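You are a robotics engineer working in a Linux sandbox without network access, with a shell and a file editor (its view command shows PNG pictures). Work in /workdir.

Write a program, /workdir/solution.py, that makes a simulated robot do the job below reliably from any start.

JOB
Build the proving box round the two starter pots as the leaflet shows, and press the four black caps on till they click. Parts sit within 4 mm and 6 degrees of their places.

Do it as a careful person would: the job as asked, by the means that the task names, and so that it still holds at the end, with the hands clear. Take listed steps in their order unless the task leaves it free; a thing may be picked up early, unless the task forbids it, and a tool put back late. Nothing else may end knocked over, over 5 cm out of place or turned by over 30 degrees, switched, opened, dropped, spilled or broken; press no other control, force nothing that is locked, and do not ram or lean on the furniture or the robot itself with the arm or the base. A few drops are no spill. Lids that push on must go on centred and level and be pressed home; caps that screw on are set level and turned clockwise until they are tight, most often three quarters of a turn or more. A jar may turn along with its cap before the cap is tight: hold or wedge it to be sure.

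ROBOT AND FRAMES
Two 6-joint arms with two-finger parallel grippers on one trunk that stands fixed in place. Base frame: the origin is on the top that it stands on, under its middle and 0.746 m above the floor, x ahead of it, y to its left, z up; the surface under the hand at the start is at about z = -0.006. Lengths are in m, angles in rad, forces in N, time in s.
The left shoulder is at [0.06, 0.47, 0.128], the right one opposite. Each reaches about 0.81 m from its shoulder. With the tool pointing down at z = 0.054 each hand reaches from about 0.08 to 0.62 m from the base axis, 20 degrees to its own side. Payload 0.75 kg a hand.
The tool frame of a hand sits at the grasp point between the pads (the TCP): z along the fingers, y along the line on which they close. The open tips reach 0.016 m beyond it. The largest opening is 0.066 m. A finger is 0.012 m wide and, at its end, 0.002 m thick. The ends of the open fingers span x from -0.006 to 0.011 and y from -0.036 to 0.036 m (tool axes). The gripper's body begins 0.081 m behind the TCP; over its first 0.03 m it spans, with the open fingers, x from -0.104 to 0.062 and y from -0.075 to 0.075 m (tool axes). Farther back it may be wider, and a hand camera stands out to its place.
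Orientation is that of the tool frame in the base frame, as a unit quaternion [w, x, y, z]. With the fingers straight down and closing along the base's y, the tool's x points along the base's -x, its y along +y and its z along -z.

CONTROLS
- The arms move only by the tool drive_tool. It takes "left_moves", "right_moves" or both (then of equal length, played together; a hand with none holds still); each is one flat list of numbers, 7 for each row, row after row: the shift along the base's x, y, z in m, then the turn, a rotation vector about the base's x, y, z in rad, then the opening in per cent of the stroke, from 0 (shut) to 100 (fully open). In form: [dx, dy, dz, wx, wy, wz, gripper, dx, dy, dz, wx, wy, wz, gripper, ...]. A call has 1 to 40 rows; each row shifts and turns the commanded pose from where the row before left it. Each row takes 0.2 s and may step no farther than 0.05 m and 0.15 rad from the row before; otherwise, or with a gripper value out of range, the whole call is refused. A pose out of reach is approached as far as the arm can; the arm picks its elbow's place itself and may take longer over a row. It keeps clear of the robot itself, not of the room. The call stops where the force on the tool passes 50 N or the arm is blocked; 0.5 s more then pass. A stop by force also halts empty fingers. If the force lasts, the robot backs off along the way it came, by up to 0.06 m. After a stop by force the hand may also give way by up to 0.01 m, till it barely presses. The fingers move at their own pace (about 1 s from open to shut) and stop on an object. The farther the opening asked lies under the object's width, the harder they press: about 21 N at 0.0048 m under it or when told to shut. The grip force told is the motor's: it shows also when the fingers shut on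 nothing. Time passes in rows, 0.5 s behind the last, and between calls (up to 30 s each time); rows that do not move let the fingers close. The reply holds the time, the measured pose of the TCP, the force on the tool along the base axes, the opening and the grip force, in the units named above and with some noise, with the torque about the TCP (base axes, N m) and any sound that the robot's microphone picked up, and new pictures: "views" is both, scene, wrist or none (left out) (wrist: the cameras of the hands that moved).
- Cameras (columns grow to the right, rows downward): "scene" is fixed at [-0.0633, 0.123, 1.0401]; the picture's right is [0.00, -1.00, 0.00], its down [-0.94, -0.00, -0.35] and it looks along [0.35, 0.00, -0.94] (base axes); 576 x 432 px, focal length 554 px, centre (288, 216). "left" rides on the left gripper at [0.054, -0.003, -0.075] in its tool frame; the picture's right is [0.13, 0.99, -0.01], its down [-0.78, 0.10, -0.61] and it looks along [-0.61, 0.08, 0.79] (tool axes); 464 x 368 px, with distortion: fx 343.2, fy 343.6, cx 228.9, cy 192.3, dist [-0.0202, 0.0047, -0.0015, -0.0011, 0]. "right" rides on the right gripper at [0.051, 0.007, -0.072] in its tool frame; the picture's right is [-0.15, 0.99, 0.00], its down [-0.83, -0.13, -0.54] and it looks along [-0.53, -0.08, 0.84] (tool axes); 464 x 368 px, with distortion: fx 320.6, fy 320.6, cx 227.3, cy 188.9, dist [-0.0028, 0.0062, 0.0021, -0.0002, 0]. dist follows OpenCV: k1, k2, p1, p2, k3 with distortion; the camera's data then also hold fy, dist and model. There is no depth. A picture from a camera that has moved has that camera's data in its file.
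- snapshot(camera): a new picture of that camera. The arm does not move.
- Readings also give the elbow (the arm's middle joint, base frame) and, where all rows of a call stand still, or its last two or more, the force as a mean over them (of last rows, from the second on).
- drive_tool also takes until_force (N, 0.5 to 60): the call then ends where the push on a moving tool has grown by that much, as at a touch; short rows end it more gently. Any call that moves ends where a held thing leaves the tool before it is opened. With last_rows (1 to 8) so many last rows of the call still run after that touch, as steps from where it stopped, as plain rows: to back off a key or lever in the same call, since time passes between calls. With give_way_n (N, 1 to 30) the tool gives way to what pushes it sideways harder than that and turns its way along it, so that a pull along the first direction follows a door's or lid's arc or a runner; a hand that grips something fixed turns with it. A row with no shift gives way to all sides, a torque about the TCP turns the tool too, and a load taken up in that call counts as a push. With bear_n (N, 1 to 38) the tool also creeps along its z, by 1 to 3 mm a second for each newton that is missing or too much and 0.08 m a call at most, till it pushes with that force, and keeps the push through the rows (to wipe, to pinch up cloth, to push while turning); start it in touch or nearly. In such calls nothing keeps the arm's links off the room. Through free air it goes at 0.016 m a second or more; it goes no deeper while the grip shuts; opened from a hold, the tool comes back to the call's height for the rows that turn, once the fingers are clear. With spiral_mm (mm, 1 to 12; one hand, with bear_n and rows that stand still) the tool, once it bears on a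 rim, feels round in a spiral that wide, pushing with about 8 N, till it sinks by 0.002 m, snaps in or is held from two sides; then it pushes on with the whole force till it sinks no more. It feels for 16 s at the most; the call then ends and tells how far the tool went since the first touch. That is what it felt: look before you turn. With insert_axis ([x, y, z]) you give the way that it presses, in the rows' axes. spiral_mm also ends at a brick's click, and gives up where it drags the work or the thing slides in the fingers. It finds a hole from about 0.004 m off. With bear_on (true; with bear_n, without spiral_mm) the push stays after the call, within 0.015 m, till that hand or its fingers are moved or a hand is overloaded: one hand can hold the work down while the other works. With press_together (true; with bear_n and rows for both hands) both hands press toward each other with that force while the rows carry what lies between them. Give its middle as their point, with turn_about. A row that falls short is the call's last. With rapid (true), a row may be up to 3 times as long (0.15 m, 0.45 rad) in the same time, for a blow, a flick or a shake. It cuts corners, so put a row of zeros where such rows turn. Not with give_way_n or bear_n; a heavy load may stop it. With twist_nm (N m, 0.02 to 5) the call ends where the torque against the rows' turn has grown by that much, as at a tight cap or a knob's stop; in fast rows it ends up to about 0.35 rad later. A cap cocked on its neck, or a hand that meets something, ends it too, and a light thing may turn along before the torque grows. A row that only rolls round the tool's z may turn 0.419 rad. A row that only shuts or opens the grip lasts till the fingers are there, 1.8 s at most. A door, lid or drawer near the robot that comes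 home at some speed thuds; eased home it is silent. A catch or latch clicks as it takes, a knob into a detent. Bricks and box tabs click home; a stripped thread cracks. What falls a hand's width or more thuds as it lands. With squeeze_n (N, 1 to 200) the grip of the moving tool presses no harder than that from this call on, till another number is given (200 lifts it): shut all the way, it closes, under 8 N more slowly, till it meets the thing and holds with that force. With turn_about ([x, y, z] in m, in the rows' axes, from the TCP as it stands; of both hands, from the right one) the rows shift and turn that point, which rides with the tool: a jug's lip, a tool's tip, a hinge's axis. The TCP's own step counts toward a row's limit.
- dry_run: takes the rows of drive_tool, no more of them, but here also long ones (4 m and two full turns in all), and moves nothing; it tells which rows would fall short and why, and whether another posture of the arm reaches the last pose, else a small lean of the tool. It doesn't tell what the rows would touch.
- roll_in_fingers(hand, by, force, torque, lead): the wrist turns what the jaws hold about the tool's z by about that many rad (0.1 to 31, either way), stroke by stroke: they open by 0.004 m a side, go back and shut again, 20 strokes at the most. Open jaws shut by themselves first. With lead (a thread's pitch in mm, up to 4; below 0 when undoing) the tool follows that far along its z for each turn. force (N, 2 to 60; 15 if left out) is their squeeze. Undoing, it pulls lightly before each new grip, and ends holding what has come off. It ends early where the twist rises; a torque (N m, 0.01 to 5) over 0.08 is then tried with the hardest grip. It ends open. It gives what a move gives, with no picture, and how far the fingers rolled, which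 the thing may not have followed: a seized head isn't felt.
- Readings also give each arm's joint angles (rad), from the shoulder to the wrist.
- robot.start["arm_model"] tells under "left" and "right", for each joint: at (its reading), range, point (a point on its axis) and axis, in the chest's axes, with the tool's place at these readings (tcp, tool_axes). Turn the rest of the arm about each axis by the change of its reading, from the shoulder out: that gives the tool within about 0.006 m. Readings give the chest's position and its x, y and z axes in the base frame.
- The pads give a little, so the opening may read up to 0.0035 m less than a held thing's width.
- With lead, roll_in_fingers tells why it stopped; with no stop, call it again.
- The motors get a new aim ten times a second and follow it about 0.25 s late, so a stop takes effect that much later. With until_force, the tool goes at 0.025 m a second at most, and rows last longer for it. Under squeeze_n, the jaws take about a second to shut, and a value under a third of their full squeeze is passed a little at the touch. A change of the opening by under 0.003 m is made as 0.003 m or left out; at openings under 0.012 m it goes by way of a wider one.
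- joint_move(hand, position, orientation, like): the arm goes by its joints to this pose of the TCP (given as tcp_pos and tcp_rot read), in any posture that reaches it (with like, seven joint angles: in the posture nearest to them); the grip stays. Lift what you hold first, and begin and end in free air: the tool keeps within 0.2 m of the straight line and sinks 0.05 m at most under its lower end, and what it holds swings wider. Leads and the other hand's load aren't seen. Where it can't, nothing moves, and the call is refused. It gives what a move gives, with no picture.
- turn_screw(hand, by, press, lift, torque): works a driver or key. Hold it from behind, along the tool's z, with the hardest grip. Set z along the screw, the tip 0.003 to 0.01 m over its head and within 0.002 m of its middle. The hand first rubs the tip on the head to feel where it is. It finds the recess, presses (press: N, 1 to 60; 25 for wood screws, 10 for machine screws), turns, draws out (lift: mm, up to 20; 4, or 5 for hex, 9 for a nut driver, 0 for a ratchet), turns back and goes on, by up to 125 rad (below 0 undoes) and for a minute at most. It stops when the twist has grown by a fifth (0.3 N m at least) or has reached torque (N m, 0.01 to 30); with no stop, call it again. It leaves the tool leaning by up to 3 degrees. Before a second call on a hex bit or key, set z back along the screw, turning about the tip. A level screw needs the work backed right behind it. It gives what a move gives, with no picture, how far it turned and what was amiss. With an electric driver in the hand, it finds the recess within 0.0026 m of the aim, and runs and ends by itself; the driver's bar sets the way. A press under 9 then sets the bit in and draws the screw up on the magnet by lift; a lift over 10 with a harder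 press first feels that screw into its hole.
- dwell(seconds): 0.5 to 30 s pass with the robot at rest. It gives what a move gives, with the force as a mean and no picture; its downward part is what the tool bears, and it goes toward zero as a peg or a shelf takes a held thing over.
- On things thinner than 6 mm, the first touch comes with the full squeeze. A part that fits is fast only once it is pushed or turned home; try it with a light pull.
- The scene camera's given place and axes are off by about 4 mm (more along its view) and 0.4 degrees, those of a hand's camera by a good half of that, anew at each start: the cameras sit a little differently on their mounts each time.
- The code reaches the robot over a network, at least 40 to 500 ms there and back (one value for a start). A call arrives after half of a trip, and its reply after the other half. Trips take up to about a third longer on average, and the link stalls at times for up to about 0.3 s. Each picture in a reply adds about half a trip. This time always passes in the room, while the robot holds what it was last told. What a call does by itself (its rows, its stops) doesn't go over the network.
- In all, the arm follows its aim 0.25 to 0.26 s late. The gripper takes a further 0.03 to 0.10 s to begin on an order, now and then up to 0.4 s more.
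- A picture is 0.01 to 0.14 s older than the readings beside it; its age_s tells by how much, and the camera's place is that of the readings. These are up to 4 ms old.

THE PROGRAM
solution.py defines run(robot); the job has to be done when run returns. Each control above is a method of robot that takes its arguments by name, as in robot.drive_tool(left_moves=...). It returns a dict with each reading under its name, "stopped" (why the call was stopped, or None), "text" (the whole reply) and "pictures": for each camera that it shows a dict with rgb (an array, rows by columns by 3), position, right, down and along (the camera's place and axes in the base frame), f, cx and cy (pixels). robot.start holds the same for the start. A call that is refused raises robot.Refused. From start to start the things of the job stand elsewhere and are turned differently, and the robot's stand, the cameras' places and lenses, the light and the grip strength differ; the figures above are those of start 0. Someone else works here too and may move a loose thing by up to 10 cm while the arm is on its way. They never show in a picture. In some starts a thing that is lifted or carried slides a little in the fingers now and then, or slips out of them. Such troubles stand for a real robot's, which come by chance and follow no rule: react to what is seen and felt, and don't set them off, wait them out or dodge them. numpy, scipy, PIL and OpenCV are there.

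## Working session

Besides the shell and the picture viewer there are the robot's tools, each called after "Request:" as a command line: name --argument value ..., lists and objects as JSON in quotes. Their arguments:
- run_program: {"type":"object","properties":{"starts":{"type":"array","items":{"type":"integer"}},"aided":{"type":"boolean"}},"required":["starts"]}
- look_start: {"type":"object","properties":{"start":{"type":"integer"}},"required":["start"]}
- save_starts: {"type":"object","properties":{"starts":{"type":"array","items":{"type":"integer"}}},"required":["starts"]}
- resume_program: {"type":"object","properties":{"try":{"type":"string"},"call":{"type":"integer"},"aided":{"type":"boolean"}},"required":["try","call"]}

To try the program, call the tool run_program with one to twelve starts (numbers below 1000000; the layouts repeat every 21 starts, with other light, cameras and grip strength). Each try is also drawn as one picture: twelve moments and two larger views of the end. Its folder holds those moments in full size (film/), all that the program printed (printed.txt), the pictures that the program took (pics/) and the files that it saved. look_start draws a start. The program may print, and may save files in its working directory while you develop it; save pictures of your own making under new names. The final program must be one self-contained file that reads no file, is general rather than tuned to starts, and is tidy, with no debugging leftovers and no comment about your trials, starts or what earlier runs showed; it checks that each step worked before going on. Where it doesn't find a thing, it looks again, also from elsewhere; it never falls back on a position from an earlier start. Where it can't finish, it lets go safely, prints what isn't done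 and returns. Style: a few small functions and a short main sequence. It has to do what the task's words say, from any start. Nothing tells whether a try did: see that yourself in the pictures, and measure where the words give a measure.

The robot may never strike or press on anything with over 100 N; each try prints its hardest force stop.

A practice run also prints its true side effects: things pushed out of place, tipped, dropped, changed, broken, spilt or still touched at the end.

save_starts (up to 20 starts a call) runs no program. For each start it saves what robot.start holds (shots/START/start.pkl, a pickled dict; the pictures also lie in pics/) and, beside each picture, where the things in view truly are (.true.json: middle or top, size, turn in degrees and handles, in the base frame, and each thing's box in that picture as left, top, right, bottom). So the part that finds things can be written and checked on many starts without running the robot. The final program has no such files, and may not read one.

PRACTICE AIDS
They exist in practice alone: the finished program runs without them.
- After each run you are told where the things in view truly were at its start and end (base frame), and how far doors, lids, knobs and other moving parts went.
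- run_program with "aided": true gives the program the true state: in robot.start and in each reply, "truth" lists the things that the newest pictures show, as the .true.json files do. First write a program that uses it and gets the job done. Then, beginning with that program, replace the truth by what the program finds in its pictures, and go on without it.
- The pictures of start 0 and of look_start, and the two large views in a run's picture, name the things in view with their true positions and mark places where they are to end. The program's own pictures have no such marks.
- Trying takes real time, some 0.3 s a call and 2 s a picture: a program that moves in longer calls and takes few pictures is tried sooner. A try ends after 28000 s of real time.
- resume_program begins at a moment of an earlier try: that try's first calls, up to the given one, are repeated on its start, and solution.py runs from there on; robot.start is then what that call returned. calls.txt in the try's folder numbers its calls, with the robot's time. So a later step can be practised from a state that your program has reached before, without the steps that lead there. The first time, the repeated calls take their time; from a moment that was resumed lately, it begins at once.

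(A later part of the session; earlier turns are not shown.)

```bash
cd /workdir && wc -l src/*.py && cat build.py
```

```text
  158 src/a_math.py
  196 src/b_shapes.py
  184 src/c_world.py
  255 src/d_vision.py
  186 src/e_arm.py
  150 src/f_plan.py
   96 src/h_parts.py
   62 src/i_moves.py
  139 src/j_handle.py
  279 src/k_find.py
   48 src/kin.py
   71 src/l_survey.py
   59 src/z_dev.py
   32 src/z_run1.py
    7 src/z_run2.py
 1922 total
import glob,sys,re
src=''.join(open(f).read() for f in sorted(glob.glob('/workdir/src/[a-y]_*.py')))
open('/workdir/core.py','w').write(src+open('/workdir/src/z_dev.py').read())
if len(sys.argv)>1:
    extra='' if sys.argv[1]=='final' else open('/workdir/src/z_dev.py').read()+open('/workdir/src/z_%s.py'%sys.argv[1]).read()
    open('/workdir/solution.py','w').write(src+extra)
    import runpy; assert 'run' in runpy.run_path('/workdir/solution.py'); print('built', sys.argv[1])
```

```bash
cd /workdir && cat src/a_math.py src/b_shapes.py
```

```text
"""Builds the proving box round the two starter pots with two soft arms.

Every part has a model made of convex pieces. The edges of these models are fitted to the
pictures, and one Kalman filter holds the parts' poses together with the errors of the arms
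and cameras. One hand carries a part while the camera of the other one watches it.
"""
import os

os.environ.setdefault("OPENBLAS_NUM_THREADS", "1")

import copy
import functools
import itertools
import math
from types import SimpleNamespace

import cv2
import numpy as np
from scipy.ndimage import distance_transform_edt, map_coordinates
from scipy.optimize import linear_sum_assignment
from scipy.spatial import ConvexHull, cKDTree
from scipy.spatial.transform import Rotation
from scipy.special import ndtr

cv2.setNumThreads(1)

MM = 0.001
DEG = math.pi / 180
EX, EY, EZ = np.eye(3)
RANDOM = np.random.default_rng(0)
norm = np.linalg.norm


class Trouble(Exception):
    """A step did not work."""


# ---------------------------------------------------------------- geometry

def unit(vectors):
    return vectors / (norm(vectors, axis=-1, keepdims=True) + 1e-12)


def rot(vector):
    return cv2.Rodrigues(np.asarray(vector, float))[0]


def rotvec(matrix):
    return Rotation.from_matrix(matrix[:3, :3]).as_rotvec()


def frame(position=(0, 0, 0), axes=None):
    pose = np.eye(4)
    pose[:3, 3] = position
    if axes is not None:
        pose[:3, :3] = axes
    return pose


def turn(vector):
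    return frame(axes=rot(vector))


def inverse(pose):
    return frame(-pose[:3, 3] @ pose[:3, :3], pose[:3, :3].T)


def apply(pose, points):
    return np.asarray(points) @ pose[:3, :3].T + pose[:3, 3]


def difference(goal, pose):
    """The shift and the turn, along and about the base axes, that lead from pose to goal."""
    return np.r_[goal[:3, 3] - pose[:3, 3], rotvec(goal[:3, :3] @ pose[:3, :3].T)]


def stepped(pose, step):
    return frame(pose[:3, 3] + step[:3], rot(step[3:]) @ pose[:3, :3])


def raised(pose, height):
    return frame(height * EZ) @ pose


def backed(pose, distance):
    return pose @ frame(-distance * EZ)


def heading(pose):
    return math.atan2(pose[1, 0], pose[0, 0])


def adjoint(pose):
    x, y, z = pose[:3, 3]
    matrix = np.zeros((6, 6))
    matrix[:3, :3] = matrix[3:, 3:] = pose[:3, :3]
    matrix[:3, 3:] = np.array([[0, -z, y], [z, 0, -x], [-y, x, 0]]) @ pose[:3, :3]
    return matrix


# ---------------------------------------------------------------- kinematics

UPPER_ARM, FOREARM, HAND = np.array([0.0595, 0, 0.3]), 0.3, 0.1998
JOINT_AXES = (2, 1, 1, 2, 1, 2)
JOINT_PLACES = ((0, 0, 0), (0, 0, 0), UPPER_ARM, (0, 0, FOREARM), (0, 0, 0), (0, 0, 0))
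DOWN = np.diag([-1.0, 1.0, -1.0])


def joint_frames(shoulder, angles):
    """The frames of the six joints and, last, of the tool."""
    pose, frames = frame(shoulder), []
    for (x, y, z), axis, angle in zip(JOINT_PLACES, JOINT_AXES, angles):
        c, s = math.cos(angle), math.sin(angle)
        if axis == 2:
            pose = pose @ [[c, -s, 0, x], [s, c, 0, y], [0, 0, 1, z], [0, 0, 0, 1]]
        else:
            pose = pose @ [[c, 0, s, x], [0, 1, 0, y], [-s, 0, c, z], [0, 0, 0, 1]]
        frames.append(pose)
    return frames + [pose @ frame(HAND * EZ)]


def tool_pose(shoulder, angles):
    return joint_frames(shoulder, angles)[-1]


def jacobian(shoulder, angles, point=(0, 0, 0)):
    frames = joint_frames(shoulder, angles)
    axes = np.array([pose[:3, axis] for pose, axis in zip(frames, JOINT_AXES)])
    levers = point - np.array([pose[:3, 3] for pose in frames[:6]])
    return np.hstack([np.cross(axes, levers), axes]).T


def joint_angles(shoulder, pose):
    """The elbow-up posture that puts the tool at pose, or None."""
    x, y, z = pose[:3, 3] - HAND * pose[:3, 2] - shoulder
    upper, crook = math.hypot(*UPPER_ARM), math.atan2(UPPER_ARM[0], UPPER_ARM[2])
    cosine = (x * x + y * y + z * z - upper ** 2 - FOREARM ** 2) / (2 * upper * FOREARM)
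    if abs(cosine) > 1:
        return None
    bend, waist = math.acos(cosine), math.atan2(y, x)
    pitch = math.atan2(math.hypot(x, y), z) - math.atan2(FOREARM * math.sin(bend), upper + FOREARM * cosine)
    wrist = (rot(EZ * waist) @ rot(EY * (pitch + bend))).T @ pose[:3, :3]
    return np.array([waist, pitch - crook, bend + crook, math.atan2(wrist[1, 2], wrist[0, 2]),
                     math.atan2(math.hypot(wrist[0, 2], wrist[1, 2]), wrist[2, 2]),
                     math.atan2(wrist[2, 1], -wrist[2, 0])])


def gravity_torques(shoulder, angles):
    """Roughly what the arm's own weight puts on each joint."""
    frames = joint_frames(shoulder, angles)
    masses = ((1, (0.02, 0, 0.22), 0.8), (2, (0, 0, 0.19), 0.73), (5, (-0.01, 0, 0.09), 0.87))
    torques = np.zeros(6)
    for link, middle, mass in masses:
        for joint in range(link + 1):
            lever = apply(frames[link], middle) - frames[joint][:3, 3]
            axis = frames[joint][:3, JOINT_AXES[joint]]
            torques[joint] += 9.81 * mass * (lever[0] * axis[1] - lever[1] * axis[0])
    return torques


# ---------------------------------------------------------------- shapes

# Log brightness, red less green and green less blue of each material, and how much they vary.
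MATERIALS = {
    "unknown": ((-0.6, 0.05, 0.1), (1.5, 0.6, 0.6)),
    "table": ((-0.33, 0.14, 0.3), (0.22, 0.07, 0.13)),
    "mat": ((-0.7, -0.13, -0.075), (0.2, 0.035, 0.03)),
    "holder": ((-0.9, -0.13, -0.075), (0.25, 0.04, 0.035)),
    "black": ((-1.15, -0.01, -0.04), (0.25, 0.05, 0.04)),
    "hole": ((-1.5, 0.18, 0.15), (0.35, 0.13, 0.17)),
    "walnut": ((-0.93, 0.3, 0.11), (0.25, 0.09, 0.09)),
    "beech": ((-0.48, 0.26, 0.34), (0.24, 0.08, 0.14)),
    "groove": ((-1.1, 0.25, 0.22), (0.3, 0.1, 0.14)),
    "white": ((-0.05, 0.01, 0.01), (0.2, 0.04, 0.05)),
    "steel": ((-0.35, 0.04, 0.06), (0.35, 0.07, 0.11)),
    "green": ((-0.72, -0.29, 0.13), (0.2, 0.08, 0.06)),
    "red": ((-0.62, 0.92, 0.02), (0.2, 0.2, 0.26)),
    "blue": ((-0.58, -0.36, -0.37), (0.18, 0.14, 0.09)),
    "jar": ((-0.55, 0.12, 0.12), (0.25, 0.12, 0.14)),
    "glass": ((-0.5, -0.23, -0.085), (0.18, 0.03, 0.03)),
    "glass before table": ((-0.25, 0, 0.2), (0.15, 0.04, 0.06)),
    "cap": ((-1.05, 0.02, 0.02), (0.28, 0.05, 0.09)),
}
MATERIAL = {name: number for number, name in enumerate(MATERIALS)}
COLOURS, COLOUR_SPREADS = np.array(list(MATERIALS.values())).transpose(1, 0, 2)


def piece(corners, material, face=None, sharp=True, margin=1.5):
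    """A convex piece (mm). Only sharp pieces lend their edges; with face, only that face's."""
    return SimpleNamespace(corners=np.array(corners, float) * MM, material=MATERIAL[material],
                           face=face, sharp=sharp, margin=margin * MM)


def span(middle, half):
    return middle - half, middle + half


def block(x, y, z, material, **options):
    ranges = [span(0, side) if np.isscalar(side) else side for side in (x, y, z)]
    return piece(list(itertools.product(*ranges)), material, **options)


def drum(radius, z, material, at=(0, 0), **options):
    radii = np.broadcast_to(radius, len(z))
    sides = 12 if max(radii) < 6 else 20 if max(radii) < 20 else 28
    angles = np.arange(sides) * 2 * math.pi / sides
    radii = radii * (1 + 3.3 / sides ** 2)
    corners = [(at[0] + r * math.cos(a), at[1] + r * math.sin(a), h) for r, h in zip(radii, z) for a in angles]
    return piece(corners, material, **options)


def hull_faces(corners):
    """The planes of a convex piece, and its edges as (end, end, plane, plane)."""
    hull = ConvexHull(corners)
    normals = hull.equations[:, :3]
    firsts, face_of = np.unique((normals @ normals.T > 1 - 1e-7).argmax(1), return_inverse=True)
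    edges = [(*corners[np.intersect1d(hull.simplices[a], hull.simplices[b])], face_of[a], face_of[b])
             for a, others in enumerate(hull.neighbors) for b in others if face_of[a] < face_of[b]]
    return hull.equations[firsts], edges


def surface_points(pieces, spacing):
    points = []
    for item in pieces:
        for triangle in item.corners[ConvexHull(item.corners).simplices]:
            count = int(2 * norm(np.ptp(triangle, axis=0)) / spacing) + 1
            a, b = np.triu_indices(count + 1)
            points.append(np.c_[a, b - a, count - b] / count @ triangle)
    points = np.vstack([item.corners for item in pieces] + points)
    return points[np.unique(np.round(points / spacing) @ (1, 1e3, 1e6), return_index=True)[1]]


class Shape:
    """Convex pieces, the main one first, with points spread along their edges and a cloud over their faces."""

    def __init__(self, *pieces, grain=4):
        self.pieces, self.cloud = pieces, surface_points(pieces, grain * MM)
        planes, rows = [], []
        for number, item in enumerate(pieces):
            faces, edges = hull_faces(item.corners)
            for start, end, a, b in edges if item.sharp else ():
                if item.face is None or max(faces[[a, b], :3] @ item.face) > 0.999:
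                    rows += self.edge_rows(start, end, item.margin, len(planes) + a, len(planes) + b, len(rows))
            planes += [(*face, number) for face in faces]
        self.planes, self.owner = np.array(planes)[:, :4], np.array(planes)[:, 4].astype(int)
        self.firsts = np.searchsorted(self.owner, np.arange(len(pieces)))
        self.materials = np.array([item.material for item in pieces])
        rows = np.array(rows).reshape(-1, 9)
        self.points, self.strides = rows[:, :3], rows[:, 3:6]
        self.faces, self.lines = rows[:, 6:8].astype(int), rows[:, 8].astype(int)
        self.corners = np.vstack([item.corners for item in pieces])
        self.low, self.high = self.corners.min(0), self.corners.max(0)
        self.middle, self.radius = pieces[0].corners.mean(0), norm(self.high - self.low) / 2

    @staticmethod
    def edge_rows(start, end, margin, face_a, face_b, line):
        length = norm(end - start)
        used = max(length - 2 * margin, min(length, 3 * MM))
        count = int(np.clip(round(used / (3.5 * MM)), 1, 24))
        stride = unit(end - start) * used / count
        return [(*((start + end) / 2 + stride * (k - (count - 1) / 2)), *stride, face_a, face_b, line)
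                for k in range(count)]

    def contour(self, eye):
        """The numbers of the points on the outlines and creases that face the eye."""
        front, normals = (self.planes @ np.append(eye, 1) > 0)[self.faces], self.planes[self.faces, :3]
        crease = front.all(1) & ((normals[:, 0] * normals[:, 1]).sum(1) < 0.5)
        return np.flatnonzero(crease | (front[:, 0] != front[:, 1]))

    def cast(self, eye, rays):
        """How far each ray goes till it meets the shape, and the plane that it meets."""
        reach, met = np.full(len(rays), np.inf), np.zeros(len(rays), int)
        slabs = (np.stack([self.low, self.high]) - eye)[:, None] / (rays + 1e-12)
        near = np.flatnonzero(np.maximum(slabs.min(0).max(1), 0) <= slabs.max(0).min(1))
        if len(near):
            rates = (self.planes[:, :3] @ rays[near].T + 1e-12).astype(np.float32)
            times = -(self.planes @ np.append(eye, 1)).astype(np.float32)[:, None] / rates
            entries, exits = np.where(rates < 0, times, -np.inf), np.where(rates < 0, np.inf, times)
            for first, last in zip(self.firsts, [*self.firsts[1:], len(self.planes)]):
                entry = entries[first:last].max(0)
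                hit = (entry > 0) & (entry <= exits[first:last].min(0)) & (entry < reach[near])
                reach[near[hit]], met[near[hit]] = entry[hit], first + entries[first:last, hit].argmax(0)
        return reach, met


def fence(x, y, width, z, material, **options):
    """Four walls with these outer half sizes."""
    return [block(*sides, z, material, **options) for sign in (-1, 1)
            for sides in ((x, span(sign * (y - width / 2), width / 2)), (span(sign * (x - width / 2), width / 2), y))]


def top_mark(x, y, height, material):
    return block(x, y, (height - 0.2, height + 0.05), material, face=EZ)


def round_hole(radius, height, at):
    return drum(radius, (height - 0.2, height + 0.05), "hole", at, face=EZ)


def pot_shape(colour):
    return Shape(drum(26.2, (49, 61.3), colour), drum(25, (0, 49), "jar"), top_mark(20.2, 7.8, 61.3, "white"))


def sheet_shape(half, material):
    outline = ((half - 2, 0), (half, 2), (half, 95), (half - 2, 97))
    return Shape(piece([(side * x, y, z) for side in (-1, 1) for y in (-1.5, 1.5) for x, z in outline], material, margin=3))


def finger_shape(side):
    blade = [(8, 0, 17), (-2, 0, 17), (8, 1.2, 17), (-2, 1.2, 17),
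             (24.6, 8.5, -66), (-30, 8.2, -66), (26.7, 32, -66), (-30, 32, -66)]
    root = [(16, 8, -30), (16, 30, -30), (24, 4, -50), (27, 13, -46), (27, 42, -46),
            (27, 42, -66), (-30, 42, -66), (-30, 9, -66)]
    return Shape(piece(np.array(blade) * (1, side, 1), "black"),
                 piece(np.array(root) * (1, side, 1), "black", sharp=False), grain=7)


def limb_shape(*boxes, grain):
    return Shape(*[block(*box, "black", sharp=False) for box in boxes], grain=grain)


CORNERS = ((-85, -50), (85, -50), (85, 50), (-85, 50))
BOARD, TENON, POST_TOP, PIN_TOP, LID_TOP, SHELF_TOP, MAT_TOP = 30, 16, 113.7, 133, 6, 22.6, 10
RING, VENT = 38, (0, 30)

BASE = Shape(block(110, 75, (0, BOARD), "walnut", face=EZ, margin=4),
             *fence(54.2, 30.2, 3.4, (BOARD, 34.6), "white", face=EZ, margin=5),
             *fence(72.2, 39.2, 3.4, (BOARD, 34.6), "white", face=EZ, margin=5),
             *[top_mark(span(x, 6.15), span(y, 6.15), BOARD, "hole") for x, y in CORNERS])
DISH = Shape(block(49.8, 26, (0, 15.5), "steel", face=EZ, margin=7))
SHELF = Shape(block(68, 35, (SHELF_TOP - 5, SHELF_TOP), "beech", face=EZ), block(4.8, 21.5, (SHELF_TOP, 49), "beech"),
              *[block(span(x, 5), 35, (0, SHELF_TOP - 5), "beech") for x in (-63, 63)],
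              *[top_mark(span(x, 15.8), span(y, 2.7), SHELF_TOP, "hole") for x in (-RING, RING) for y in (-12, 0, 12)])
RYE, WHEAT = pot_shape("red"), pot_shape("blue")
POST = Shape(block(9.95, 9.95, (TENON, POST_TOP), "beech"), block(5.6, 5.6, (0, TENON), "beech"),
             drum((4, 4, 2.1), (POST_TOP, 128, PIN_TOP), "steel"),
             block((9.8, 10), 2.65, (TENON, POST_TOP), "groove", face=EX),
             block(2.65, (9.8, 10), (TENON, POST_TOP), "groove", face=EY),
             top_mark((5.1, 10), 2.65, POST_TOP, "groove"), top_mark(2.65, (5.1, 10), POST_TOP, "groove"))
PANEL, PANE = sheet_shape(44.3, "green"), sheet_shape(79.3, "glass")
LID = Shape(block(100, 64.9, (0, LID_TOP), "beech"), block(29.4, span(-16, 6.1), (LID_TOP, 31.5), "walnut", margin=3),
            *[round_hole(4.5, LID_TOP, corner) for corner in CORNERS], round_hole(2.9, LID_TOP, VENT))
CAP = Shape(drum((9.9, 9.9, 8), (0, 15, 16.5), "cap"))
THERMOMETER = Shape(drum(15.8, (42, 56), "steel"), drum((0.7, 2, 2), (0, 4, 42), "steel"))

TUBE = Shape(drum(7, (0, 31), "holder"), round_hole(3, 31, (0, 0)))
LEAFLET = Shape(piece([(x, y + back, z) for x in (-209, 209) for y, z in ((0, 2), (135, 265)) for back in (0, 2)],
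                      "white", margin=5), grain=8)

FINGERS = {side: finger_shape(side) for side in (-1, 1)}
GRIPPER = limb_shape((32, 75, (-112, -66)), (32, 38, (-200, -112)), ((32, 64), 22, (-105, -64)),
                     ((-106, -32), 24, (-150, -81)), grain=15)
LIMBS = {1: limb_shape((22, 24, (0, 250)), ((-25, 80), 50, (250, 330)), grain=30),
         2: limb_shape((30, 45, (-30, 90)), (22, 24, (90, 200)), (30, 45, (200, 325)), grain=25), 6: GRIPPER}
```

```bash
cd /workdir && cat src/c_world.py
```

```text
# ---------------------------------------------------------------- what is known, and how well

class Numbers:
    """Some uncertain numbers that take up a slot of the filter's state."""

    def __init__(self, world, value, spread):
        self.world, self.value = world, np.array(value, float)
        size = len(world.covariance)
        self.slot = slice(size, size + len(spread))
        world.covariance = np.pad(world.covariance, (0, len(spread)))
        world.unknowns.append(self)
        self.loosen(spread)

    def loosen(self, spread, axes=None):
        root = np.diag(spread) if axes is None else axes @ np.diag(spread)
        self.world.covariance[self.slot, self.slot] += root @ root.T

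    def derive(self, rows):
        """From now on the errors of these numbers are rows times the state's errors."""
        covariance = self.world.covariance
        covariance[self.slot] = rows @ covariance
        covariance[:, self.slot] = covariance @ rows.T

    def rows(self):
        return np.eye(len(self.world.covariance))[self.slot]

    def nudged(self, value, step):
        return value + step


class Link(Numbers):
    """An uncertain rigid offset."""

    def __init__(self, world, pose=np.eye(4), spread=np.zeros(6)):
        super().__init__(world, pose, spread)

    def nudged(self, value, step):
        return value @ frame(step[:3], rot(step[3:]))

    def extend(self, pose, motion):
        pose = pose @ self.value
        if motion is not None:
            motion[:, self.slot] += adjoint(pose)
        return pose


class Offset:
    """A rigid offset that is known."""

    def __init__(self, pose):
        self.value = pose

    def extend(self, pose, motion):
        return pose @ self.value


class Posture:
    """An arm's joint readings; each joint is off by a constant and sags under its load."""

    def __init__(self, shoulder, errors, readings):
        self.shoulder, self.errors, self.readings = shoulder, errors, readings
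        self.effect = np.hstack([np.eye(6), np.diag(gravity_torques(shoulder, readings))])
        self.basis = self.tool = self.rates = None

    @property
    def angles(self):
        return self.readings + self.effect @ self.errors.value

    def extend(self, pose, motion):
        if self.basis is not self.errors.value:
            self.basis, self.tool = self.errors.value, tool_pose(self.shoulder, self.angles)
            self.rates = jacobian(self.shoulder, self.angles) @ self.effect
        if motion is not None:
            motion[:, self.errors.slot] += self.rates
        return self.tool


class Body:
    """Something whose pose is the end of a chain of postures, links and offsets."""

    def __init__(self, world, chain, shape=None, sized=False):
        self.world, self.chain, self.shape, self.sized = world, chain, shape, sized

    def locate(self, motion=None):
        pose = np.eye(4)
        for item in self.chain:
            pose = item.extend(pose, motion)
        return pose

    pose = property(locate)

    @property
    def scale(self):
        return self.world.scale if self.sized else 1.0

    @property
    def middle(self):
        return apply(self.pose, self.shape.middle * self.scale)

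    def motion(self):
        """How the body moves (a twist in the base frame) with each number of the state."""
        motion = np.zeros((6, len(self.world.covariance)))
        self.locate(motion)
        return motion

    def loosen(self, shift, twist, about=None):
        """Adds doubt (mm, degrees) along and about the axes of a frame: by default level, at the origin."""
        about = frame(self.pose[:3, 3]) if about is None else about
        spread = np.r_[np.broadcast_to(shift, 3) * MM, np.broadcast_to(twist, 3) * DEG]
        self.chain[-1].loosen(spread, adjoint(inverse(self.pose) @ about))

    def put(self, pose, parent):
        """Says that the body is at pose and moves with parent."""
        link = self.chain[-1]
        self.chain, link.value = parent.chain + [link], inverse(parent.pose) @ pose
        link.derive(0 * link.rows())

    def attach(self, parent):
        """Lets the body move with parent from now on; what is known of it stays."""
        pose, link = self.pose, self.chain[-1]
        link.derive(adjoint(inverse(pose)) @ (self.motion() - parent.motion()))
        self.chain, link.value = parent.chain + [link], inverse(parent.pose) @ pose

    def cloud(self):
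        return apply(self.pose, self.shape.cloud * self.scale)

    def frozen(self):
        return SimpleNamespace(body=self, shape=self.shape, pose=self.pose, scale=self.scale)


CELL = 0.015
CELLS = np.moveaxis(np.mgrid[:60, :113, :23], 0, -1) * CELL + (-0.09, -0.84, 0.03)


def room_round(free):
    """How far the free room reaches round each cell.

    The room over the arms' feet and high over the table before them is free too, but for the camera's pole.
    """
    x, y, z = np.moveaxis(CELLS, -1, 0)
    own = (abs(y) < 0.59) & ((abs(y) > 0.35) & (x < 0.19) | (z > 0.28) & (x < 0.52))
    return distance_transform_edt((free | own) & ((x > 0.04) | (abs(y) > 0.05)), CELL) - CELL / 2


class World:
    """The state of the Kalman filter and the bodies that are known to be there."""

    def __init__(self):
        self.covariance, self.unknowns = np.zeros((0, 0)), []
        self.size = Numbers(self, [1.0], [0.05])
        self.table = Body(self, [Link(self, frame(-5 * MM * EZ), (0, 0, 6 * MM, 0.0005, 0.0005, 0))])
        self.bodies, self.arms, self.room = [], [], room_round(False)

    @property
    def scale(self):
        return self.size.value[0]

    def remember(self):
        return [item.value for item in self.unknowns], self.covariance.copy()

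    def recall(self, memory, step=None):
        values, covariance = memory
        self.covariance = covariance.copy()
        for item, value in zip(self.unknowns, values):
            item.value = value if step is None else item.nudged(value, step[item.slot])


def cast(solids, eye, rays):
    """What rays from eye meet first among frozen bodies."""
    hit = SimpleNamespace(reach=np.full(len(rays), np.inf), solid=np.full(len(rays), -1),
                          piece=np.full(len(rays), -1), material=np.zeros(len(rays), int),
                          normal=np.tile(EZ, (len(rays), 1)))
    for number, solid in enumerate(solids):
        shape, axes = solid.shape, solid.pose[:3, :3]
        reach, plane = shape.cast((eye - solid.pose[:3, 3]) @ axes / solid.scale, rays @ axes / solid.scale)
        nearer = np.flatnonzero(reach < hit.reach)
        if len(nearer):
            plane = plane[nearer]
            hit.reach[nearer], hit.solid[nearer], hit.piece[nearer] = reach[nearer], number, shape.owner[plane]
            hit.material[nearer] = shape.materials[shape.owner[plane]]
            hit.normal[nearer] = shape.planes[plane, :3] @ axes.T
    return hit
```

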